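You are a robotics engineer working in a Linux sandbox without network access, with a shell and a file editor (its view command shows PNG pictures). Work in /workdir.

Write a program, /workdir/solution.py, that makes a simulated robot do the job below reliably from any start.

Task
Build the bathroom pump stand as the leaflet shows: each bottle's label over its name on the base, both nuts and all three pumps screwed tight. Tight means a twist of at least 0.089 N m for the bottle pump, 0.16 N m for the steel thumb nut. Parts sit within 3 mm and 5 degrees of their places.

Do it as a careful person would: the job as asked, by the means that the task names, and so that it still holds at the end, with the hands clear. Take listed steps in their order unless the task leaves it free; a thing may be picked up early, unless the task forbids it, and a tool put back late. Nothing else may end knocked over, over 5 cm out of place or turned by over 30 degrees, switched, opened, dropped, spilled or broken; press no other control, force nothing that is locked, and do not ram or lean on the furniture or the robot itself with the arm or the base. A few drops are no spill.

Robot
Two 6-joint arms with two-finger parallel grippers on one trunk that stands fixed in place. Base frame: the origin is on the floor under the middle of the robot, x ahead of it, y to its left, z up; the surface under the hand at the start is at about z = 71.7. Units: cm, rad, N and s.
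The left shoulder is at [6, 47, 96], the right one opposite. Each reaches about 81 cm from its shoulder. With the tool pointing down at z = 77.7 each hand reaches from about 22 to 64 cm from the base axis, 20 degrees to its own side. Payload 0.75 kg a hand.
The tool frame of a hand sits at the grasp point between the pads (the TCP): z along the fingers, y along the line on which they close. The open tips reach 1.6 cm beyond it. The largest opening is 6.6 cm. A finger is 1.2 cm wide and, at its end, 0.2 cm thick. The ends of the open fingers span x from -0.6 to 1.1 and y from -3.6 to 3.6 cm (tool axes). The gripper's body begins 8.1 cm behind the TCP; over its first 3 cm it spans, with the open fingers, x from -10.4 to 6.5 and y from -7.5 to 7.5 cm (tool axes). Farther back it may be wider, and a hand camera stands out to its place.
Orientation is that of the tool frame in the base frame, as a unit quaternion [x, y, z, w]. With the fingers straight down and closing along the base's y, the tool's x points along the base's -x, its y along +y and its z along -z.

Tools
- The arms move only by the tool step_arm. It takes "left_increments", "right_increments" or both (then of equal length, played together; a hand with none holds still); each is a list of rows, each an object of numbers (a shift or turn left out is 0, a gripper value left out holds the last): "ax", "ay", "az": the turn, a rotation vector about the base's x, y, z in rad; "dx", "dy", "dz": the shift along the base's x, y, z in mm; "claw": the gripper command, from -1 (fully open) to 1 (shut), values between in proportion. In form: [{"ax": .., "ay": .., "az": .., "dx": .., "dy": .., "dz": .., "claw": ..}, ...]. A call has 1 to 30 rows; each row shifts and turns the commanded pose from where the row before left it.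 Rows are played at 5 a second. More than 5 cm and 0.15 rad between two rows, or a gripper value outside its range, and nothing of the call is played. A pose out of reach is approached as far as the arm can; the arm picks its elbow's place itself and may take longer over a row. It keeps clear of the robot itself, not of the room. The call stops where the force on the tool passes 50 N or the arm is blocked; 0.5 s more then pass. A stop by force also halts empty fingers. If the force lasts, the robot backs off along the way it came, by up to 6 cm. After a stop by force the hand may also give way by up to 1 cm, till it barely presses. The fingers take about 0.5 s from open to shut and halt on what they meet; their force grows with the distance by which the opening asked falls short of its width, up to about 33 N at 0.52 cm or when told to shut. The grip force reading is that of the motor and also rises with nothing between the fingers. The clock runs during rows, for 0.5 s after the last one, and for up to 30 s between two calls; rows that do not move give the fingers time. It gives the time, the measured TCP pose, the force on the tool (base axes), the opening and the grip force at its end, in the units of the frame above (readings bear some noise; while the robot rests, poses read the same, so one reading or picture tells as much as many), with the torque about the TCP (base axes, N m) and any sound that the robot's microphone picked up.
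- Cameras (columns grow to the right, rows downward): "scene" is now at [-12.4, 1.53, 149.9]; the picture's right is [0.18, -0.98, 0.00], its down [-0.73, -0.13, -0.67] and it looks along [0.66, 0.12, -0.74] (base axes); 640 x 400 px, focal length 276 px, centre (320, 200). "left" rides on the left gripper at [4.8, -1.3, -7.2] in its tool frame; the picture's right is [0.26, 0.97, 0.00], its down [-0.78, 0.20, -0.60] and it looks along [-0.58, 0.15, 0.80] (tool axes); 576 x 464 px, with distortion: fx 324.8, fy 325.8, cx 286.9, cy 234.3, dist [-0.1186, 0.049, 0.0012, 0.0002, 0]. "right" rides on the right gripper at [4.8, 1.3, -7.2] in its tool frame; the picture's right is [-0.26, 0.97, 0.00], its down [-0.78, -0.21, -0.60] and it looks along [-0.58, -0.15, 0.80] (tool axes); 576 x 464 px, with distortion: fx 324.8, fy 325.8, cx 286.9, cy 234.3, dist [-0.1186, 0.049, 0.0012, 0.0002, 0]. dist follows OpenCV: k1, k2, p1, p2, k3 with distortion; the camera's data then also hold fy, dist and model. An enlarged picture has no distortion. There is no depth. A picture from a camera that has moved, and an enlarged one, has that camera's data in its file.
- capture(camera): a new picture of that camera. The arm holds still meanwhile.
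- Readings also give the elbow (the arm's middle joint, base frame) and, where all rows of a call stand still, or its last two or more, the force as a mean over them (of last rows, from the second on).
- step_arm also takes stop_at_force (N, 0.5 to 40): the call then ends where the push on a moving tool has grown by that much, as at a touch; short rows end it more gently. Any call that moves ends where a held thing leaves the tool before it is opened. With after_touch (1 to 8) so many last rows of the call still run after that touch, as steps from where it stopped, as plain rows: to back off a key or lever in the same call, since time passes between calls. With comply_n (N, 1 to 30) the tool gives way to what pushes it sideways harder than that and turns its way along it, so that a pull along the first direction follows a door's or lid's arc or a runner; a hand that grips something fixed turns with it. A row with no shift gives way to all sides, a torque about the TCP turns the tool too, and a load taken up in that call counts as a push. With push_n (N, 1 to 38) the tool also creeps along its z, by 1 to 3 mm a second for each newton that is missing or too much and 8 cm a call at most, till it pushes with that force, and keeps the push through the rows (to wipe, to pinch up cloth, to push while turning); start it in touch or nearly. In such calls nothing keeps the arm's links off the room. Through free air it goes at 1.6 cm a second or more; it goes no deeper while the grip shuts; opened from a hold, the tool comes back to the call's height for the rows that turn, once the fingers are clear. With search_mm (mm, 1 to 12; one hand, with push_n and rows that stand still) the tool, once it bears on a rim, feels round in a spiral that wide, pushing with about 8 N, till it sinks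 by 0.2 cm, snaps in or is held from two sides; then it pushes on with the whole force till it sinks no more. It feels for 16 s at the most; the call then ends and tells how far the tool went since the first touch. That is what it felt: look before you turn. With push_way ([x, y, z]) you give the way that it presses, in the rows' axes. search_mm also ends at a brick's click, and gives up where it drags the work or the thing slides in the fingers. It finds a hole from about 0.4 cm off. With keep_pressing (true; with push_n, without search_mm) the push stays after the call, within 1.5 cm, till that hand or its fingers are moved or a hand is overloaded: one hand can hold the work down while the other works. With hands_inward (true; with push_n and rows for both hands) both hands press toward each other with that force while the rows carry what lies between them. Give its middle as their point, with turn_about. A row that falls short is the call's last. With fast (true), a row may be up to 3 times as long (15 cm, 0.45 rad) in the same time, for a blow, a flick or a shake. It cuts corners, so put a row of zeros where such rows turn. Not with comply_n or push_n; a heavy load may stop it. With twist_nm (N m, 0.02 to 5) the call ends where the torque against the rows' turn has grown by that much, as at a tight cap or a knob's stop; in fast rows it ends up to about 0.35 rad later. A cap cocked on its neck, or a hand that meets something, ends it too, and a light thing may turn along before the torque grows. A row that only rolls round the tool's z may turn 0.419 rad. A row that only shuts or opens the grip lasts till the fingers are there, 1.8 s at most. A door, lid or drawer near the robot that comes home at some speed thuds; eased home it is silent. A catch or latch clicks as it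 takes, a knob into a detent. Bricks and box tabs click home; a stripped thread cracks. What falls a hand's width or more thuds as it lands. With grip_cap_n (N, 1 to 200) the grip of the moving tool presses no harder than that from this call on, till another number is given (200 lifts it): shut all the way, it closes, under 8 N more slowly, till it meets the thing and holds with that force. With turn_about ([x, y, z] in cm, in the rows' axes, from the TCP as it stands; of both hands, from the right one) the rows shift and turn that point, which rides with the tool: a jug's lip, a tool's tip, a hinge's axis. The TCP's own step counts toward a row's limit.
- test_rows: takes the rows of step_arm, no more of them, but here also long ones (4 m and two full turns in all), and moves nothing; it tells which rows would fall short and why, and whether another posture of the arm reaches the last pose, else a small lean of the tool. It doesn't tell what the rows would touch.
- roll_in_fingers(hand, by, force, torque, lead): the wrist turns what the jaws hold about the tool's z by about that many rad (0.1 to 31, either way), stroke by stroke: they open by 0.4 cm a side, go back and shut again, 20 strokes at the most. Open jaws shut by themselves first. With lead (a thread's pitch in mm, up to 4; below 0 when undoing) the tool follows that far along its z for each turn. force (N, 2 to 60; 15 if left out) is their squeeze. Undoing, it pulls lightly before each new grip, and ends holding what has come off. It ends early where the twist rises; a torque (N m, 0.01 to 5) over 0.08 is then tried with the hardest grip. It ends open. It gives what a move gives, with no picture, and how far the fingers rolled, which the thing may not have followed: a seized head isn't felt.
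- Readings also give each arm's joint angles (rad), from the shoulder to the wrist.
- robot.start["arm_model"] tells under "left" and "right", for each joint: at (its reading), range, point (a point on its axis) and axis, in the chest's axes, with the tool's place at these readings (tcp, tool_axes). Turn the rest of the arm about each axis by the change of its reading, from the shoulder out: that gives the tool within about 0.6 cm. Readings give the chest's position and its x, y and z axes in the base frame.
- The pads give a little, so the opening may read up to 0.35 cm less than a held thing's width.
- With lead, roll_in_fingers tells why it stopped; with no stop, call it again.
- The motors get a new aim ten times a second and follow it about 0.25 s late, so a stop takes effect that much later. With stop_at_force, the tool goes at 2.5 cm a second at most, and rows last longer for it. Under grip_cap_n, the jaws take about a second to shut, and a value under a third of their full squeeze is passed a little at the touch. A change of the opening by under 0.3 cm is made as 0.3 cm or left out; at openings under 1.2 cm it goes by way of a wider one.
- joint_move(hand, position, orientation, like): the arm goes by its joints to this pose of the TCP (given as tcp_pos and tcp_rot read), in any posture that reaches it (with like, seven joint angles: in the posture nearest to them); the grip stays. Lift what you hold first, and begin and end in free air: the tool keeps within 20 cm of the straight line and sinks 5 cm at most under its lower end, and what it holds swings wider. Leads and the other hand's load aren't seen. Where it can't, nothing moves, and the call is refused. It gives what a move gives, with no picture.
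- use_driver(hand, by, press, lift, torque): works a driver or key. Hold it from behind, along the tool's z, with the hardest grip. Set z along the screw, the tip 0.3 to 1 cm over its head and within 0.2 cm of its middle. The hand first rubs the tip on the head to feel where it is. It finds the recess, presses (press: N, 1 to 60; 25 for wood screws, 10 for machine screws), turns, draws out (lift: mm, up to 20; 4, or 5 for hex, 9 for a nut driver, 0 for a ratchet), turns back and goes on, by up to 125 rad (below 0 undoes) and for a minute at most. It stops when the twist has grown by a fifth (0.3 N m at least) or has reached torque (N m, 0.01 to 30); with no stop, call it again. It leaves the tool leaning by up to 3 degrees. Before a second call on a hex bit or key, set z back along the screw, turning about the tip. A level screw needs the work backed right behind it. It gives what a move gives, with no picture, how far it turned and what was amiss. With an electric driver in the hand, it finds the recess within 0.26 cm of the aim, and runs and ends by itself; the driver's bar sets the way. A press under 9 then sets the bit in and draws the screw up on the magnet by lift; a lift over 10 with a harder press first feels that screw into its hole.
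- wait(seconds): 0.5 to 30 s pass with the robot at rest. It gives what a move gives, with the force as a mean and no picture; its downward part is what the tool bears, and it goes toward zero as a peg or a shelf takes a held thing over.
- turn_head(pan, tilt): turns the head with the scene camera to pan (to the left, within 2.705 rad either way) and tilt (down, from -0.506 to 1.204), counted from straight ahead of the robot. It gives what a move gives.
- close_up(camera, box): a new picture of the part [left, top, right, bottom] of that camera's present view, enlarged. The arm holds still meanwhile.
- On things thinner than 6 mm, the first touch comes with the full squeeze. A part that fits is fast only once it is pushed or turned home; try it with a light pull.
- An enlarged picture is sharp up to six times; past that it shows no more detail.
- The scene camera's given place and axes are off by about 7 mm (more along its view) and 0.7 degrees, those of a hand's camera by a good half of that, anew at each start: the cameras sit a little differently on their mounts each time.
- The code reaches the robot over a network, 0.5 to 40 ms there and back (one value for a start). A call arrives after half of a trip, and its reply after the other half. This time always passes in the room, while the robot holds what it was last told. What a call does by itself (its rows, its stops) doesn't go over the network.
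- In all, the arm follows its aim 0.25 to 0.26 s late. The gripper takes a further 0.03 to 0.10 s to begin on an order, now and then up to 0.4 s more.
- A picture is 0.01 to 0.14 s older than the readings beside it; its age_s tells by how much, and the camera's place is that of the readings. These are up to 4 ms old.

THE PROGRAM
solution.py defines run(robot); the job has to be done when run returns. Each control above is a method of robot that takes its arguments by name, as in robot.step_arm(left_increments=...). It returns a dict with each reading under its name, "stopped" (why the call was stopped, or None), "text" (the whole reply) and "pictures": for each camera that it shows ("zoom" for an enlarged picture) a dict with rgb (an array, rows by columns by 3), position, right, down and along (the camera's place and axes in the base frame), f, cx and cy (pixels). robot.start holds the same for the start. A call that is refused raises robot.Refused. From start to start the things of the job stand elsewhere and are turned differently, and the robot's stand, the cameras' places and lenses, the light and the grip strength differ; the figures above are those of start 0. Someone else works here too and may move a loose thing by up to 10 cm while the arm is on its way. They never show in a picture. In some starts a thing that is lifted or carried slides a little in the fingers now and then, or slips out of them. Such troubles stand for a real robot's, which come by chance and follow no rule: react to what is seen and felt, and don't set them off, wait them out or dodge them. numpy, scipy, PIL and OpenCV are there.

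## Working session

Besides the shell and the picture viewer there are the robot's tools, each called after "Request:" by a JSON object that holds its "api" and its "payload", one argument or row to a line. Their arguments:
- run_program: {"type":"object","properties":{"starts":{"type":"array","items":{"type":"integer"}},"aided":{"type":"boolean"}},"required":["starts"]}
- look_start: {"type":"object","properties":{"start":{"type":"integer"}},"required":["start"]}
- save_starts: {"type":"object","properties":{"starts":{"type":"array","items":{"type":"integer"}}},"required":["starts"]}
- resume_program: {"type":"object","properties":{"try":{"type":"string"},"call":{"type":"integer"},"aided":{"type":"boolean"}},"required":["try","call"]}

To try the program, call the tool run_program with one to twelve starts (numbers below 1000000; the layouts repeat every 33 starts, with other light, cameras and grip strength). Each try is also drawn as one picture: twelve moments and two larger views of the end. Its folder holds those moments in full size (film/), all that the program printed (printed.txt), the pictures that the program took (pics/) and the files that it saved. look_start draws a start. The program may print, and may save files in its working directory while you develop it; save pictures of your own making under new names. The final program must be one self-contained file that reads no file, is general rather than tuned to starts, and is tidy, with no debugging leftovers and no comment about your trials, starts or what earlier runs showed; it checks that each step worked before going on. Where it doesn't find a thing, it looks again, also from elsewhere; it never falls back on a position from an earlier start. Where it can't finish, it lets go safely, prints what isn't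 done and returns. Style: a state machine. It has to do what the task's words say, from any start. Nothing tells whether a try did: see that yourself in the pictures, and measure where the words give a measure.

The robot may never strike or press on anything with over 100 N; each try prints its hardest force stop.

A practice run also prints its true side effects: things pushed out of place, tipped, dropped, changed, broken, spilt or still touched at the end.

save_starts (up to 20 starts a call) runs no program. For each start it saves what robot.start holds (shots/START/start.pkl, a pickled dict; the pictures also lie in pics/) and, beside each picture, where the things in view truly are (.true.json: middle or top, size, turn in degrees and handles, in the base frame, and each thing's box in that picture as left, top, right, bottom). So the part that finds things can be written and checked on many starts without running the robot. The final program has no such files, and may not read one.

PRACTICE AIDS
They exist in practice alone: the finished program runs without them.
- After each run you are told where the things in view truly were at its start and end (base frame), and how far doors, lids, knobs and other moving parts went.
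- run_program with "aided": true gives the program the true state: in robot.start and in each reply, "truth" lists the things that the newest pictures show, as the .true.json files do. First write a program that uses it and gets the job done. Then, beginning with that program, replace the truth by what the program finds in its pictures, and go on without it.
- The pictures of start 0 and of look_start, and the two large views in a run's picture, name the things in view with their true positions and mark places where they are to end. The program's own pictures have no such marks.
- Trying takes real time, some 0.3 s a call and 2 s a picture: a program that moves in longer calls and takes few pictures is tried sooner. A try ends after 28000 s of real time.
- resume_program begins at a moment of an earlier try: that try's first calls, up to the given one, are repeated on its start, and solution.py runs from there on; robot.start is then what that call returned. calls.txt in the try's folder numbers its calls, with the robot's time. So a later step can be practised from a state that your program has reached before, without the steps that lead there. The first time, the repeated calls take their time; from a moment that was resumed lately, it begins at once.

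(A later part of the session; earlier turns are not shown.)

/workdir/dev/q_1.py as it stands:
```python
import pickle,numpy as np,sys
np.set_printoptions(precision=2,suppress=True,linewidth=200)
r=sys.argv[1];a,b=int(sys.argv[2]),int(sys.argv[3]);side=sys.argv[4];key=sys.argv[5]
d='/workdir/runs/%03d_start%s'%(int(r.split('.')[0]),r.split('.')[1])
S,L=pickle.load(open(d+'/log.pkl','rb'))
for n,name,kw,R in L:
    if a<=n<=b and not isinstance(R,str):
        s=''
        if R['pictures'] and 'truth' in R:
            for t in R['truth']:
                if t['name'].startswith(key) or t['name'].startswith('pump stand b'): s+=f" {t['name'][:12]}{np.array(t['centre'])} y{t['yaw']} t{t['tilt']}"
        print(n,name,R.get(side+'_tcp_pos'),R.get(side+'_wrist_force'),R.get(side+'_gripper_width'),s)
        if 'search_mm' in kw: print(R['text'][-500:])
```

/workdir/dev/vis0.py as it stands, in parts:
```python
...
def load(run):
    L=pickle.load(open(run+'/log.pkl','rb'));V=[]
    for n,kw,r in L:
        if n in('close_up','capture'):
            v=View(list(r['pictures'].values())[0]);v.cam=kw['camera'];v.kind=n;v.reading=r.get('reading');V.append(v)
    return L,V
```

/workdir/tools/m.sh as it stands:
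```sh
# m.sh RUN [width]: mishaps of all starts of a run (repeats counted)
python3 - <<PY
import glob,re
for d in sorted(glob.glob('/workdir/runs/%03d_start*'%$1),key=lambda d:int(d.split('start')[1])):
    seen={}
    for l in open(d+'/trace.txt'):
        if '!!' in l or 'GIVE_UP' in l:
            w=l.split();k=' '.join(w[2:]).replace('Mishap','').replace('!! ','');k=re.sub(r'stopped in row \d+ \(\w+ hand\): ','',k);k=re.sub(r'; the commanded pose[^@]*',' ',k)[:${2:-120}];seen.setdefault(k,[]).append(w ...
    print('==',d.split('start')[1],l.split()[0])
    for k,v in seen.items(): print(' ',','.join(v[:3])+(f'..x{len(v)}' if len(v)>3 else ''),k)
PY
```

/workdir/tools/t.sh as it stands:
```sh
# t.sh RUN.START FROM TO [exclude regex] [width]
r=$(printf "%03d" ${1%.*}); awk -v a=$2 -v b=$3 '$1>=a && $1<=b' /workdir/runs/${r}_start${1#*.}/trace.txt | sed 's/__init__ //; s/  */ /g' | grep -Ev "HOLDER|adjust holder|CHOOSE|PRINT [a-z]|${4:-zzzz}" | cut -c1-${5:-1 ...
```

Request:
{"api": "run_program", "payload": {
  "starts": [363,364,366,368,371,372,373,374,375,376,377,381],
  "aided": true
}}

```text
start 363: the program ran to its end; ended at 722 s after 597 calls; force stops 0; side effects: pumps nut0 on the floor; picture: runs/055_start363/film.png
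truly, at the start (base frame, cm): pump stand base middle [29.8, 7.2, 78.6], turned -84.0 degrees; square shampoo bottle middle [28.3, 34.5, 78.4], turned -80.0 degrees; square conditioner bottle middle [38.4, 39.9, 78.4], turned 166.0 degrees; square body wash bottle middle [48.0, 53.6, 78.4], turned 44.0 degrees; collar plate middle [45.9, 11.8, 73.5], turned -69.0 degrees; bottle pump middle [57.9, -25.5, 74.0], turned -126.0 degrees; bottle pump middle [56.2, -11.7, 73.1], turned -173.0 degrees; bottle pump middle [35.0, -13.7, 73.1], turned 141.0 degrees; steel thumb nut middle [47.4, -40.6, 72.4], turned 93.0 degrees; steel thumb nut middle [30.1, -32.4, 72.4], turned -94.0 degrees; wooden pump holder middle [50.1, -17.8, 77.1], turned -83.0 degrees; wooden plate rest middle [45.9, 11.8, 72.5], turned -69.0 degrees; pump stand leaflet middle [68.9, 18.4, 84.9], turned -85.0 degrees
truly, at the end (base frame, cm): pump stand base middle [29.8, 6.9, 78.6], turned -84.0 degrees; square shampoo bottle middle [29.3, 13.1, 79.2], turned -84.0 degrees; square conditioner bottle middle [29.9, 6.9, 79.2], turned -84.0 degrees; square body wash bottle middle [30.4, 0.8, 79.2], turned -85.0 degrees; collar plate middle [29.9, 6.8, 84.0], turned -85.0 degrees; bottle pump middle [57.9, -25.5, 74.0], turned -126.0 degrees; bottle pump middle [56.2, -11.7, 73.1], turned -173.0 degrees; bottle pump middle [35.0, -13.7, 73.1], turned 141.0 degrees; steel thumb nut middle [31.0, -4.5, 84.9], turned 175.0 degrees
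calls 597 clock 722 cpu 140 mishaps 4 PRINT Not done: the nut isn't in place; the pump isn't in place; the pump isn't in place; the pump isn't in place

start 364: the program ran to its end; ended at 1231 s after 1176 calls; force stops 0; side effects: none; picture: runs/055_start364/film.png
truly, at the start (base frame, cm): pump stand base middle [27.5, 16.5, 77.9], turned 90.0 degrees; square shampoo bottle middle [50.3, 46.6, 77.7], turned 113.0 degrees; square conditioner bottle middle [38.0, 14.7, 77.7], turned 85.0 degrees; square body wash bottle middle [33.4, 35.5, 77.7], turned -136.0 degrees; collar plate middle [47.2, 3.0, 72.9], turned -85.0 degrees; bottle pump middle [30.4, -21.4, 72.9], turned -50.0 degrees; bottle pump middle [32.4, -1.2, 72.5], turned 38.0 degrees; bottle pump middle [25.2, -7.1, 72.5], turned -173.0 degrees; steel thumb nut middle [53.3, -12.8, 71.7], turned 59.0 degrees; steel thumb nut middle [29.6, -20.6, 71.7], turned -4.0 degrees; wooden plate rest middle [47.2, 3.0, 71.8], turned -85.0 degrees; wooden pump holder middle [51.7, -28.1, 76.4], turned -89.0 degrees; pump stand leaflet middle [66.5, 13.4, 84.3], turned -88.0 degrees
truly, at the end (base frame, cm): pump stand base middle [27.1, 16.6, 77.9], turned 91.0 degrees; square shampoo bottle middle [27.2, 10.4, 78.5], turned 90.0 degrees; square conditioner bottle middle [27.1, 16.6, 78.5], turned 90.0 degrees; square body wash bottle middle [27.0, 22.8, 78.5], turned 90.0 degrees; collar plate middle [27.0, 16.5, 83.3], turned 91.0 degrees; bottle pump middle [27.9, 10.4, 81.2], turned 90.0 degrees; bottle pump middle [27.8, 16.6, 81.2], turned 92.0 degrees; bottle pump middle [27.7, 22.8, 81.2], turned 91.0 degrees; steel thumb nut middle [26.9, 28.1, 84.3], turned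 123.0 degrees; steel thumb nut middle [27.4, 5.1, 84.3], turned 74.0 degrees
calls 1176 clock 1230 cpu 117 mishaps 0 PRINT The pump stand is built.

start 366: the program ran to its end; ended at 1195 s after 1129 calls; force stops 0; side effects: none; picture: runs/055_start366/film.png
truly, at the start (base frame, cm): pump stand base middle [33.9, 17.0, 79.4], turned -70.0 degrees; square shampoo bottle middle [71.8, 28.0, 79.1], turned 80.0 degrees; square conditioner bottle middle [55.9, 22.3, 79.1], turned -113.0 degrees; square body wash bottle middle [46.0, 43.7, 79.1], turned 170.0 degrees; collar plate middle [52.1, 3.9, 74.3], turned -97.0 degrees; bottle pump middle [42.4, -13.8, 73.9], turned 138.0 degrees; bottle pump middle [34.4, -27.7, 73.9], turned 85.0 degrees; bottle pump middle [35.7, -17.7, 73.9], turned 145.0 degrees; steel thumb nut middle [33.1, -18.0, 73.1], turned 45.0 degrees; steel thumb nut middle [38.7, -43.3, 73.1], turned 39.0 degrees; wooden pump holder middle [48.0, -27.8, 77.8], turned -97.0 degrees; wooden plate rest middle [52.1, 3.9, 73.2], turned -97.0 degrees; pump stand leaflet middle [70.0, -5.3, 85.7], turned -88.0 degrees
truly, at the end (base frame, cm): pump stand base middle [33.3, 17.4, 79.4], turned -69.0 degrees; square shampoo bottle middle [31.1, 23.1, 79.9], turned -70.0 degrees; square conditioner bottle middle [33.3, 17.3, 79.9], turned -70.0 degrees; square body wash bottle middle [35.6, 11.6, 79.9], turned -70.0 degrees; collar plate middle [33.4, 17.5, 84.7], turned 111.0 degrees; bottle pump middle [32.7, 17.1, 82.7], turned -68.0 degrees; bottle pump middle [30.5, 22.9, 82.7], turned -69.0 degrees; bottle pump middle [34.9, 11.3, 82.7], turned -68.0 degrees; steel thumb nut middle [37.5, 6.6, 85.7],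 turned -31.0 degrees; steel thumb nut middle [29.2, 28.1, 85.7], turned -44.0 degrees
calls 1129 clock 1195 cpu 127 mishaps 0 PRINT The pump stand is built.

start 368: the program ran to its end; ended at 1045 s after 1031 calls; force stops 0; side effects: none; picture: runs/055_start368/film.png
truly, at the start (base frame, cm): pump stand base middle [27.2, -3.7, 79.5], turned -86.0 degrees; square shampoo bottle middle [44.2, 42.6, 79.3], turned 11.0 degrees; square conditioner bottle middle [38.6, 14.4, 79.3], turned 34.0 degrees; square body wash bottle middle [41.0, 22.4, 79.3], turned 8.0 degrees; collar plate middle [52.9, 3.3, 74.4], turned -69.0 degrees; bottle pump middle [37.7, -12.0, 73.9], turned 69.0 degrees; bottle pump middle [32.4, -38.3, 74.1], turned 5.0 degrees; bottle pump middle [33.1, -30.7, 74.1], turned 51.0 degrees; steel thumb nut middle [55.5, -47.1, 73.3], turned 109.0 degrees; steel thumb nut middle [57.6, -13.6, 73.3], turned -55.0 degrees; wooden plate rest middle [52.9, 3.3, 73.4], turned -69.0 degrees; wooden pump holder middle [49.7, -30.1, 78.0], turned -88.0 degrees; pump stand leaflet middle [72.3, -7.8, 85.9], turned -87.0 degrees
truly, at the end (base frame, cm): pump stand base middle [27.0, -3.8, 79.5], turned -86.0 degrees; square shampoo bottle middle [26.6, 2.4, 80.1], turned -87.0 degrees; square conditioner bottle middle [27.0, -3.8, 80.1], turned -87.0 degrees; square body wash bottle middle [27.5, -9.9, 80.1], turned -87.0 degrees; collar plate middle [27.0, -3.8, 84.9], turned -85.0 degrees; bottle pump middle [26.3, -3.8, 82.8], turned -86.0 degrees; bottle pump middle [25.9, 2.4, 82.8], turned -85.0 degrees; bottle pump middle [26.8, -10.0, 82.8], turned -86.0 degrees; steel thumb nut middle [27.9, -15.2, 85.8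], turned 16.0 degrees; steel thumb nut middle [26.2, 7.7, 85.8], turned -28.0 degrees
calls 1031 clock 1045 cpu 89 mishaps 0 PRINT The pump stand is built.

start 371: the program ran to its end; ended at 1167 s after 1133 calls; force stops 0; side effects: none; picture: runs/055_start371/film.png
truly, at the start (base frame, cm): pump stand base middle [44.1, 18.6, 79.8], turned -105.0 degrees; square shampoo bottle middle [71.8, 33.3, 79.5], turned 91.0 degrees; square conditioner bottle middle [57.6, 56.0, 79.5], turned -135.0 degrees; square body wash bottle middle [58.2, 31.7, 79.5], turned 47.0 degrees; collar plate middle [52.6, -2.6, 74.7], turned -96.0 degrees; bottle pump middle [31.0, -4.6, 74.3], turned 79.0 degrees; bottle pump middle [51.9, -49.7, 74.1], turned -33.0 degrees; bottle pump middle [57.1, -18.1, 75.2], turned 166.0 degrees; steel thumb nut middle [57.1, -13.6, 73.5], turned -94.0 degrees; steel thumb nut middle [26.4, -0.8, 73.5], turned -178.0 degrees; wooden plate rest middle [52.6, -2.6, 73.6], turned -96.0 degrees; wooden pump holder middle [48.4, -34.4, 78.2], turned -96.0 degrees; pump stand leaflet middle [72.8, -4.9, 86.1], turned -96.0 degrees
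truly, at the end (base frame, cm): pump stand base middle [43.5, 18.9, 79.8], turned -103.0 degrees; square shampoo bottle middle [44.9, 24.9, 80.3], turned -105.0 degrees; square conditioner bottle middle [43.5, 18.9, 80.3], turned -104.0 degrees; square body wash bottle middle [42.1, 12.8, 80.3], turned -104.0 degrees; collar plate middle [43.5, 18.9, 85.1], turned 77.0 degrees; bottle pump middle [41.4, 13.0, 83.1], turned -102.0 degrees; bottle pump middle [44.2, 25.1, 83.1], turned -105.0 degrees; bottle pump middle [42.8, 19.0, 83.1], turned -100.0 degrees; steel thumb nut middle [40.9, 7.7, 86.1], turned -13.0 degrees; steel thumb nut middle [46.1, 30.1, 86.1], turned 54.0 degrees
calls 1133 clock 1167 cpu 133 mishaps 0 PRINT The pump stand is built.

start 372: the program ran to its end; ended at 1349 s after 1270 calls; force stops 0; side effects: none; picture: runs/055_start372/film.png
truly, at the start (base frame, cm): pump stand base middle [38.3, 6.6, 78.2], turned -79.0 degrees; square shampoo bottle middle [57.2, 27.2, 78.0], turned -91.0 degrees; square conditioner bottle middle [36.4, 29.1, 78.0], turned 21.0 degrees; square body wash bottle middle [50.9, 55.5, 78.0], turned 169.0 degrees; collar plate middle [57.9, 4.6, 73.2], turned -92.0 degrees; bottle pump middle [58.2, -32.1, 72.8], turned 28.0 degrees; bottle pump middle [42.6, -19.6, 72.8], turned 39.0 degrees; bottle pump middle [47.4, -28.6, 72.8], turned -86.0 degrees; steel thumb nut middle [27.1, -33.7, 72.0], turned 63.0 degrees; steel thumb nut middle [30.4, -11.4, 72.0], turned 60.0 degrees; wooden pump holder middle [52.2, -28.0, 76.7], turned -95.0 degrees; wooden plate rest middle [57.9, 4.6, 72.1], turned -92.0 degrees
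truly, at the end (base frame, cm): pump stand base middle [38.5, 7.2, 78.2], turned -88.0 degrees; square shampoo bottle middle [38.3, 13.4, 78.8], turned -90.0 degrees; square conditioner bottle middle [38.5, 7.2, 78.8], turned -90.0 degrees; square body wash bottle middle [38.6, 1.0, 78.8], turned -90.0 degrees; collar plate middle [38.4, 7.2, 83.6], turned -88.0 degrees; bottle pump middle [37.6, 13.4, 81.5], turned -89.0 degrees; bottle pump middle [37.8, 7.2, 81.5], turned -88.0 degrees; bottle pump middle [37.9, 1.0, 81.5], turned -87.0 degrees; steel thumb nut middle [38.1, 18.7, 84.6], turned -53.0 degrees; steel thumb nut middle [38.8, -4.3, 84.6], turned -37.0 degrees
calls 1270 clock 1348 cpu 170 mishaps 2 PRINT The pump stand is built.

start 373: the program ran to its end; ended at 1210 s after 1168 calls; force stops 0; side effects: none; picture: runs/055_start373/film.png
truly, at the start (base frame, cm): pump stand base middle [31.8, 14.9, 78.1], turned 77.0 degrees; square shampoo bottle middle [59.9, 5.6, 77.8], turned 73.0 degrees; square conditioner bottle middle [52.2, 43.9, 77.8], turned 12.0 degrees; square body wash bottle middle [56.9, 31.7, 77.8], turned 20.0 degrees; collar plate middle [46.8, 8.0, 73.0], turned -68.0 degrees; bottle pump middle [33.5, -12.1, 72.4], turned -167.0 degrees; bottle pump middle [31.8, -37.2, 72.6], turned 56.0 degrees; steel thumb nut middle [44.3, -20.9, 71.8], turned 4.0 degrees; steel thumb nut middle [36.9, -23.8, 71.8], turned 34.0 degrees; wooden plate rest middle [46.8, 8.0, 71.9], turned -68.0 degrees; wooden pump holder middle [54.2, -30.8, 76.5], turned -95.0 degrees; pump stand leaflet middle [74.9, 0.5, 84.4], turned -93.0 degrees
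truly, at the end (base frame, cm): pump stand base middle [32.0, 14.6, 78.1], turned 75.0 degrees; square shampoo bottle middle [30.4, 8.6, 78.6], turned 74.0 degrees; square conditioner bottle middle [32.0, 14.6, 78.6], turned 74.0 degrees; square body wash bottle middle [33.6, 20.5, 78.6], turned 74.0 degrees; collar plate middle [32.1, 14.6, 83.4], turned -105.0 degrees; bottle pump middle [31.1, 8.4, 81.4], turned 75.0 degrees; bottle pump middle [34.3, 20.4, 81.4], turned 74.0 degrees; bottle pump middle [32.7, 14.4, 81.4], turned 76.0 degrees; steel thumb nut middle [29.0, 3.5, 84.4], turned -140.0 degrees; steel thumb nut middle [35.0, 25.7, 84.4], turned 84.0 degrees
calls 1168 clock 1210 cpu 125 mishaps 1 PRINT The pump stand is built.

start 374: the program ran to its end; ended at 1249 s after 1170 calls; force stops 0; side effects: none; picture: runs/055_start374/film.png
truly, at the start (base frame, cm): pump stand base middle [32.9, -3.2, 79.9], turned 129.0 degrees; square shampoo bottle middle [24.8, 19.2, 79.7], turned -178.0 degrees; square conditioner bottle middle [36.8, 45.9, 79.7], turned -69.0 degrees; square body wash bottle middle [23.5, 26.2, 79.7], turned 29.0 degrees; collar plate middle [48.6, 4.2, 74.8], turned -65.0 degrees; bottle pump middle [45.3, -38.5, 74.4], turned -127.0 degrees; bottle pump middle [70.4, -34.1, 74.2], turned -39.0 degrees; bottle pump middle [49.5, -12.9, 74.0], turned -84.0 degrees; steel thumb nut middle [45.1, -17.2, 73.7], turned -36.0 degrees; steel thumb nut middle [40.4, -27.3, 73.7], turned -48.0 degrees; wooden plate rest middle [48.6, 4.2, 73.8], turned -65.0 degrees; wooden pump holder middle [60.1, -28.3, 78.4], turned -96.0 degrees
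truly, at the end (base frame, cm): pump stand base middle [32.5, -3.4, 79.9], turned 131.0 degrees; square shampoo bottle middle [36.5, -8.1, 80.5], turned 129.0 degrees; square conditioner bottle middle [32.5, -3.4, 80.5], turned 129.0 degrees; square body wash bottle middle [28.5, 1.4, 80.5], turned 129.0 degrees; collar plate middle [32.4, -3.4, 85.3], turned -50.0 degrees; bottle pump middle [37.0, -7.6, 83.2], turned 131.0 degrees; bottle pump middle [29.0, 1.8, 83.2], turned 129.0 degrees; bottle pump middle [33.0, -2.9, 83.2], turned 131.0 degrees; steel thumb nut middle [40.0, -12.1, 86.2], turned 84.0 degrees; steel thumb nut middle [25.0, 5.4, 86.2], turned 57.0 degrees
calls 1170 clock 1249 cpu 167 mishaps 0 PRINT The pump stand is built.

start 375: the program ran to its end; ended at 1136 s after 1047 calls; force stops 0; side effects: none; picture: runs/055_start375/film.png
truly, at the start (base frame, cm): pump stand base middle [37.4, 5.2, 78.6], turned -96.0 degrees; square shampoo bottle middle [53.1, 40.1, 78.4], turned -52.0 degrees; square conditioner bottle middle [24.5, 24.6, 78.4], turned 110.0 degrees; square body wash bottle middle [38.8, 33.0, 78.4], turned -154.0 degrees; collar plate middle [48.4, 1.5, 73.5], turned -96.0 degrees; bottle pump middle [33.7, -18.2, 73.2], turned 105.0 degrees; bottle pump middle [32.2, -57.3, 72.9], turned 142.0 degrees; bottle pump middle [28.7, -18.2, 73.2], turned -87.0 degrees; steel thumb nut middle [45.5, -28.5, 72.4], turned 162.0 degrees; steel thumb nut middle [36.5, -21.9, 72.4], turned 114.0 degrees; wooden plate rest middle [48.4, 1.5, 72.5], turned -96.0 degrees; wooden pump holder middle [27.7, -44.3, 82.9], turned 91.0 degrees; pump stand leaflet middle [63.2, -23.7, 84.9], turned -99.0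 degrees
truly, at the end (base frame, cm): pump stand base middle [36.5, 6.1, 78.6], turned -107.0 degrees; square shampoo bottle middle [38.3, 12.0, 79.2], turned -108.0 degrees; square conditioner bottle middle [36.5, 6.0, 79.2], turned -108.0 degrees; square body wash bottle middle [34.7, 0.1, 79.2], turned -108.0 degrees; collar plate middle [36.5, 6.0, 84.0], turned -107.0 degrees; bottle pump middle [35.9, 6.2, 81.9], turned -106.0 degrees; bottle pump middle [37.7, 12.2, 81.9], turned -107.0 degrees; bottle pump middle [34.1, 0.3, 81.9], turned -108.0 degrees; steel thumb nut middle [39.9, 17.1, 84.9], turned -73.0 degrees; steel thumb nut middle [33.2, -5.0, 84.9], turned 0.0 degrees; wooden pump holder middle [27.7, -44.3, 82.9], turned 91.0 degrees
calls 1047 clock 1136 cpu 164 mishaps 0 PRINT The pump stand is built.

start 376: the program ran to its end; ended at 1289 s after 1222 calls; force stops 0; side effects: none; picture: runs/055_start376/film.png
truly, at the start (base frame, cm): pump stand base middle [32.4, 4.0, 79.3], turned -92.0 degrees; square shampoo bottle middle [45.7, 33.0, 79.1], turned -156.0 degrees; square conditioner bottle middle [30.7, 37.5, 79.1], turned -158.0 degrees; square body wash bottle middle [32.7, 29.9, 79.1], turned 113.0 degrees; collar plate middle [44.3, 4.0, 74.2], turned -80.0 degrees; bottle pump middle [50.2, -17.5, 74.7], turned 5.0 degrees; bottle pump middle [39.9, -18.3, 73.9], turned -94.0 degrees; bottle pump middle [42.5, -32.9, 74.7], turned 168.0 degrees; steel thumb nut middle [22.6, 1.4, 73.1], turned 151.0 degrees; steel thumb nut middle [30.8, -14.7, 73.1], turned 55.0 degrees; wooden pump holder middle [45.6, -21.7, 77.8], turned -80.0 degrees; wooden plate rest middle [44.3, 4.0, 73.2], turned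 -80.0 degrees; pump stand leaflet middle [65.3, 2.0, 85.7], turned -74.0 degrees
truly, at the end (base frame, cm): pump stand base middle [32.3, 3.7, 79.3], turned -96.0 degrees; square shampoo bottle middle [32.9, 9.9, 79.9], turned -97.0 degrees; square conditioner bottle middle [32.3, 3.7, 79.9], turned -97.0 degrees; square body wash bottle middle [31.7, -2.5, 79.9], turned -97.0 degrees; collar plate middle [32.3, 3.7, 84.7], turned -96.0 degrees; bottle pump middle [31.6, 3.8, 82.6], turned -95.0 degrees; bottle pump middle [31.0, -2.4, 82.6], turned -96.0 degrees; bottle pump middle [32.2, 9.9, 82.6], turned -94.0 degrees; steel thumb nut middle [33.4, 15.2, 85.6], turned 30.0 degrees; steel thumb nut middle [31.1, -7.7, 85.6], turned -49.0 degrees
calls 1222 clock 1288 cpu 170 mishaps 0 PRINT The pump stand is built.

start 377: the program ran to its end; ended at 1364 s after 1237 calls; force stops 0; side effects: none; picture: runs/055_start377/film.png
truly, at the start (base frame, cm): pump stand base middle [30.0, 10.4, 79.6], turned 95.0 degrees; square shampoo bottle middle [24.4, 29.8, 79.4], turned -6.0 degrees; square conditioner bottle middle [40.9, 48.0, 79.4], turned 86.0 degrees; square body wash bottle middle [42.7, 25.3, 79.4], turned -119.0 degrees; collar plate middle [43.3, 5.2, 74.5], turned -68.0 degrees; bottle pump middle [39.7, -25.0, 74.0], turned -143.0 degrees; bottle pump middle [36.8, -12.8, 74.8], turned -18.0 degrees; bottle pump middle [42.0, -18.0, 75.0], turned -175.0 degrees; steel thumb nut middle [36.7, -18.0, 73.4], turned 152.0 degrees; steel thumb nut middle [35.7, -6.5, 73.4], turned -22.0 degrees; wooden plate rest middle [43.3, 5.2, 73.5], turned -68.0 degrees; wooden pump holder middle [44.5, -23.1, 78.1], turned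 -97.0 degrees; pump stand leaflet middle [69.4, 7.2, 85.9], turned -87.0 degrees
truly, at the end (base frame, cm): pump stand base middle [29.4, 10.6, 79.6], turned 83.0 degrees; square shampoo bottle middle [28.6, 4.5, 80.2], turned 82.0 degrees; square conditioner bottle middle [29.4, 10.6, 80.2], turned 82.0 degrees; square body wash bottle middle [30.2, 16.8, 80.2], turned 82.0 degrees; collar plate middle [29.4, 10.6, 85.0], turned -97.0 degrees; bottle pump middle [30.1, 10.6, 82.9], turned 84.0 degrees; bottle pump middle [30.8, 16.7, 82.9], turned 83.0 degrees; bottle pump middle [29.3, 4.2, 82.9], turned 69.0 degrees; steel thumb nut middle [30.8, 22.0, 85.9], turned -140.0 degrees; steel thumb nut middle [27.9, -0.8, 85.9], turned 36.0 degrees
calls 1237 clock 1363 cpu 210 mishaps 0 PRINT The pump stand is built.

start 381: the program ran to its end; ended at 1282 s after 1142 calls; force stops 0; side effects: none; picture: runs/055_start381/film.png
truly, at the start (base frame, cm): pump stand base middle [36.6, -9.4, 78.2], turned -101.0 degrees; square shampoo bottle middle [25.9, 15.5, 78.0], turned -89.0 degrees; square conditioner bottle middle [53.0, 43.3, 78.0], turned 126.0 degrees; square body wash bottle middle [51.9, 26.5, 78.0], turned 104.0 degrees; collar plate middle [49.8, 7.2, 73.1], turned -96.0 degrees; bottle pump middle [62.3, -18.5, 73.6], turned -40.0 degrees; bottle pump middle [48.0, -41.2, 72.8], turned -151.0 degrees; bottle pump middle [69.4, -21.0, 72.4], turned 33.0 degrees; steel thumb nut middle [37.2, -37.5, 72.0], turned -149.0 degrees; wooden plate rest middle [49.8, 7.2, 72.1], turned -96.0 degrees; wooden pump holder middle [60.4, -28.6, 76.7], turned -74.0 degrees; pump stand leaflet middle [71.6, 8.0, 84.6], turned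 -74.0 degrees
truly, at the end (base frame, cm): pump stand base middle [36.5, -9.5, 78.2], turned -101.0 degrees; square shampoo bottle middle [37.7, -3.4, 78.8], turned -103.0 degrees; square conditioner bottle middle [36.5, -9.5, 78.8], turned -103.0 degrees; square body wash bottle middle [35.3, -15.6, 78.8], turned -103.0 degrees; collar plate middle [36.5, -9.6, 83.6], turned -102.0 degrees; bottle pump middle [37.0, -3.3, 81.5], turned -101.0 degrees; bottle pump middle [34.6, -15.5, 81.5], turned -100.0 degrees; bottle pump middle [35.8, -9.4, 81.5], turned -102.0 degrees; steel thumb nut middle [38.8, 1.8, 84.5], turned -156.0 degrees; steel thumb nut middle [34.2, -20.8, 84.5], turned 98.0 degrees
calls 1142 clock 1281 cpu 187 mishaps 0 PRINT The pump stand is built.
```

```bash
cd /workdir; sh tools/m.sh 55 | grep -B1 '^ '; grep -n "SEAT nut\|GRASP nut" runs/055_start363/trace.txt
```

```text
== 363 597
  246 GRASP nut0 ("the nut isn't where it was") @ grasp
  426 CARRY nut1 ('the held thing left the tool @ play<follow<glide<_travel<travel<carry
  441,579 EXAMINE nut1 ("the nut isn't where it was thought") @ examine
  597 GIVE_UP nut1
--
== 372 1270
  819,827 CARRY pump1 ('the arm finds no free way') @ _travel<travel<carry
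== 373 1168
  932 GRASP pump2 ("the pump isn't where it was") @ grasp
477: 242    308 GRASP nut0
480: 246    316 !! GRASP nut0 Mishap("the nut isn't where it was") @ grasp
496: 257    324 GRASP nut0
508: 269    339 SEAT nut0
667: 413    475 GRASP nut1
```

```bash
cd /workdir && sh tools/t.sh 55.363 413 442 'twist|find' 200; python3 dev/q_1.py 55.363 416 436 right steel | cut -c1-200; python3 - <<'E'
import pickle
S,L=pickle.load(open('/workdir/runs/055_start363/log.pkl','rb'))
for n,name,kw,R in L:
    if n==426 and not isinstance(R,str): print(len(kw['right_increments']),[[round(r.get(k,0)) for k in('dx','dy','dz')] for r in kw['right_increments']],R['text'][-400:])
E
grep -h "left the tool" runs/04[1-9]*/trace.txt runs/05*/trace.txt | grep '!!' | awk '{print $4,$5}' | sed 's/[0-9]//' | sort | uniq -c; ls -d runs/04[1-9]* runs/05* | wc -l
```

```text
 413 475 fit<fitted> q0.75 n690 d[0.00 0.00 -0.00|-0.0 -0.0 -0.1] 
 413 475 route nut1 r w2.4 t40 o2.2 c0.1 @47,-41 -> r w2.4 t40 o2.2 c0.7 slot-12 
 413 475 GRASP nut1
 416 481 fit<adjust> NUT q0.96 n68 d[0.20 -0.14 -0.01|0.1 0.1 0.0] 
 416 481 fit<adjust> NUT q0.99 n68 d[0.00 0.00 -0.02|-0.1 -0.2 -0.0] 
 416 481 adjust nut1 True (46.75,-40.84,71.56 y-0.0 t0.1) ERR[-0.65 -0.24 -0.14] y93 t0 
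 417 482 steer 0 steps, miss d[0.08 0.11 -0.01|0.0 0.2 0.3] 
 422 488 steer 4 steps, miss d[0.12 0.02 -0.03|0.5 -0.3 -0.2] 
 423 489 set_opening right 0.0 -> 2.35 grip31.8 
 424 491 CARRY nut1
 425 491 fit<fitted> NUT q0.97 n67 d[0.05 0.03 0.04|0.2 -0.2 0.1] 
 425 491 see_load (46.84,-40.83,74.47 y-0.1 t0.2) ERR[-0.66 -0.23 -0.03] y93 t0 open2.35 
 426 493 !! CARRY nut1 Mishap('stopped in row 6 (right hand): the held thing left the tool; the commanded pose is now the measured one') @ play<follow<glide<_travel<travel<carry
 426 493 RECOVER nut1
 428 497 REVIEW nut1
 434 497 fit<fitted> q0.75 n687 d[-0.00 0.00 -0.00|-0.0 -0.0 -0.0] 
 435 497 fit<_fit_mounted> NUT q0.19 n68 d[0.02 -0.04 0.00|0.1 0.0 0.0] 
 435 497 fit<_fit_mounted> NUT q0.29 n68 d[0.03 -0.06 -0.01|0.3 0.3 0.0] 
 435 497 fit<_fit_mounted> NUT q0.25 n68 d[0.05 -0.12 -0.02|0.4 0.1 0.0] 
 435 497 fit<_fit_mounted> NUT q0.19 n68 d[0.02 -0.04 0.00|0.1 -0.0 0.0] 
 435 497 fit<_fit_mounted> NUT q0.29 n68 d[0.03 -0.06 -0.01|0.3 0.3 0.0] 
 435 497 fit_mounted nut1 None TRUE z12.5 y-101 t0 
 435 497 EXPLORE nut1
 437 502 EXAMINE nut1
 441 507 fit<_locate> NUT q0.20 n148 d[-0.12 -0.08 0.54|0.8 -6.5 3.2] 
 441 507 fit<_locate> NUT q0.26 n145 d[-0.02 0.18 0.08|-3.0 17.8 -2.5] 
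 441 507 examine nut1 None w0.00 frontTrue 
 441 507 !! EXAMINE nut1 Mishap("the nut isn't where it was thought") @ examine
 441 507 RECOVER nut1
 442 512 REVIEW nut1
416 close_up None None None  pump stand b[29.8  6.9 78.6] y-84.0 t0 steel thumb [ 47.4 -40.6  72.4] y93.0 t0 steel thumb [31.  -4.5 84.9] y175.0 t0
417 step_arm [49.55, -41.64, 75.52] [-0.2, -1.4, 3.5] 4.62 
418 step_arm [48.03, -41.14, 73.71] [12.3, -0.6, -6.3] 4.62 
419 step_arm [47.96, -40.91, 73.54] [-10.3, -0.3, 5.3] 4.62 
420 step_arm [48.17, -40.88, 73.76] [0.9, 0.4, -5.3] 4.62 
421 step_arm [48.15, -41.02, 73.44] [-6.9, -0.5, 3.7] 4.62 
422 step_arm [48.2, -40.94, 73.56] [-4.7, 0.4, 0.3] 4.62 
423 step_arm [48.21, -40.94, 73.56] [0.6, 0.3, 0.4] 2.35 
424 step_arm [48.23, -40.94, 76.46] [12.5, -0.5, -6.5] 2.35 
425 close_up None None None  pump stand b[29.8  6.9 78.6] y-84.0 t0 steel thumb [ 47.5 -40.6  75.2] y93.0 t0 steel thumb [31.  -4.5 84.9] y175.0 t0
426 step_arm [48.29, -40.36, 87.4] [-12.1, -1.3, -0.3] 0.0 
427 step_arm [48.31, -40.68, 87.39] [-13.8, -0.6, 0.8] 1.2 
428 step_arm [17.86, -61.28, 107.64] [3.0, -4.3, 3.8] 1.2 
429 close_up None None None  pump stand b[29.8  6.9 78.6] y-84.0 t0 steel thumb [ 40.4 -37.6   0.4] y-95.0 t180 steel thumb [31.  -4.5 84.9] y175.0 t0
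430 close_up None None None  pump stand b[29.8  6.9 78.6] y-84.0 t0 steel thumb [ 40.4 -37.6   0.4] y-95.0 t180 steel thumb [31.  -4.5 84.9] y175.0 t0
431 close_up None None None  pump stand b[29.8  6.9 78.6] y-84.0 t0 steel thumb [ 40.4 -37.6   0.4] y-95.0 t180 steel thumb [31.  -4.5 84.9] y175.0 t0
432 close_up None None None  pump stand b[29.8  6.9 78.6] y-84.0 t0 steel thumb [ 40.4 -37.6   0.4] y-95.0 t180 steel thumb [31.  -4.5 84.9] y175.0 t0
433 close_up None None None  pump stand b[29.8  6.9 78.6] y-84.0 t0 steel thumb [ 40.4 -37.6   0.4] y-95.0 t180 steel thumb [31.  -4.5 84.9] y175.0 t0
434 close_up None None None  pump stand b[29.8  6.9 78.6] y-84.0 t0 steel thumb [ 40.4 -37.6   0.4] y-95.0 t180 steel thumb [31.  -4.5 84.9] y175.0 t0
435 close_up None None None  pump stand b[29.8  6.9 78.6] y-84.0 t0 steel thumb [ 40.4 -37.6   0.4] y-95.0 t180 steel thumb [31.  -4.5 84.9] y175.0 t0
436 step_arm [56.57, -36.47, 96.82] [-12.1, -0.4, -1.1] 1.2 
23 [[5, 0, 19], [-1, 2, 34], [-3, 0, 34], [-2, -2, 17], [-1, 14, 4], [6, 27, 14], [5, 41, 25], [0, 43, 29], [-6, 43, 33], [-13, 43, 37], [-13, 27, 27], [-8, 13, 14], [4, 18, -10], [-2, 30, -9], [-8, 46, -15], [-14, 46, -16], [-20, 46, -17], [-26, 44, -18], [-32, 42, -19], [-38, 39, -20], [-28, 24, -14], [-15, 11, -7], [0, 0, 0]] , 0.712, 0.0, 1.248, 0.358, 1.712, -2.599]
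right_elbow: [30.09, -47.21, 114.8]
right joints allow a turn about the tool's z of: [5.585, -0.349]
chest position: [0.01, 0.0, 96.0]
chest axes: [[1.0, 0.0001, 0.0], [-0.0001, 1.0, 0.0001], [0.0, -0.0001, 1.0]]
head pan, tilt: [0.0, 0.949]
heard: thud
stopped in row 6 (right hand): the held thing left the tool; the commanded pose is now the measured one
      1 CARRY body
      1 CARRY holder
      1 CARRY nut
      1 CARRY plate
      2 GRASP body
      4 GRASP conditioner
      1 GRASP nut
      2 GRASP plate
      1 GRASP pump
      2 GRASP shampoo
      1 TURN nut
      3 TURN pump
147
```

```bash
cd /workdir && cat tools/sp.py; for r in 52 53 54 55; do python3 tools/sp.py $r 5; done; sh tools/t.sh 55.372 812 850 'twist|fit<|find' 200
```

```text
# spout history per pump: true (z,yaw) after each stroke
import sys,re,glob
for f in sorted(glob.glob('/workdir/runs/%03d_start*/trace.txt'%int(sys.argv[1]))):
    H={};cur=None
    for l in open(f):
        m=re.search(r'fit_mounted (pump\d) \(.*TRUE z(\S+) y(\S+) t(\S+)',l)
        if m and float(m[2])>12:
            x=f'{m[2]}/{m[3]}';h=H.setdefault(m[1],[])
            if not h or h[-1]!=x: h.append(x)
        m=re.search(r'(TURN|LIFT) (pump\d)',l)
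        if m: cur=m[2];H.setdefault(cur,[]).extend(['L']*(m[1]=='LIFT'))
        m=re.search(r' screw (\S+) (\S+) total (\S+)',l)
        if m and cur: H[cur].append(f'[{m[3]}]')
    for k,h in H.items():
        last=[x for x in h if '/' in x][-1]
        if abs(float(last.split('/')[1]))>float(sys.argv[2]): print(f.split('/')[-2][9:],k,' '.join(h))
340 pump0 13.8/151 L 13.8/3 [3.6] 13.6/158 [6.8] 13.3/-25 [9.8] 13.2/164 [12.6] 13.0/6
344 pump1 13.7/-172 L 13.7/1 [5.0] 13.4/75 [10.3] 13.1/131 [12.9] 12.9/-16 12.9/-17
347 pump0 13.7/-78 L 13.7/3 [3.9] 13.5/140 [7.1] 13.3/-43 [10.2] 13.1/139 [12.9] 12.9/-14 12.9/-13
348 pump2 13.7/-90 L 13.7/3 [4.9] 13.4/82 [8.1] 13.2/-102 [11.2] 13.0/81 [12.9] 12.9/-14
349 pump2 13.7/135 L 13.7/2 [3.4] 13.5/167 [6.5] 13.3/-10 [9.7] 13.1/167 [12.5] 12.9/7
337 pump0 13.7/73 L 13.7/3 [4.0] 13.5/133 [7.2] 13.3/-51 [10.3] 13.1/131 [12.9] 12.9/-13
357 pump0 14.2/106 L 13.7/1 [5.4] 13.4/52 [8.6] 13.2/-131 [11.7] 13.0/52 [13.0] 12.9/-16 12.9/-17
377 pump2 13.7/-135 L 13.7/2 [4.8] 13.4/89 [10.1] 13.1/145 [12.9] 12.9/-14
 815 885 steer 4 steps, miss d[0.02 0.04 0.14|-0.3 -0.4 0.2] 
 816 886 set_opening right 0.0 -> 3.0 grip33.0 
 817 888 CARRY pump1
 819 888 see_load (43.63,-27.34,75.72 y-175.6 t89.2) ERR[-0.92 0.46 -0.07] y-86 t90 open3.0 
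 819 888 RECOVER pump1
 825 888 CARRY pump1
 827 888 see_load (43.54,-27.34,75.72 y-175.7 t88.8) ERR[-1.02 0.45 -0.09] y-86 t90 open3.0 
 827 888 route pump1 held bold - -> r w3.0 t44 o2.2 c2.0 slot6 
 827 888 RECOVER pump1
 833 888 CARRY pump1
 835 888 see_load (43.52,-27.34,75.72 y-175.8 t88.7) ERR[-1.04 0.44 -0.09] y-86 t90 open3.0 
 835 888 route pump1 held aside bold - -> r w3.0 t48 o1.4 c0.6 @29,-31 cpu8
 838 911 see_load (29.02,-30.81,75.82 y90.0 t91.4) ERR[-0.5 0.69 -0.02] y104 t91 open3.0 
 838 911 SET_DOWN pump1
 840 914 steer 1 steps, miss d[-0.02 -0.02 0.08|-0.1 -0.3 0.1] 
 841 915 press miss d[0.08 0.01 0.12|0.5 -0.3 0.8] F[0.5, 2.3, 5.9] 
 841 915 RELEASE pump1
 844 918 EXAMINE pump1
 848 922 examine pump1 (28.91,-31.17,72.76 y91.2 t89.8) ERR[-0.65 0.31 -0.12] y-179 t90 w0.00 frontTrue 
 848 922 EXAMINE pump2
```

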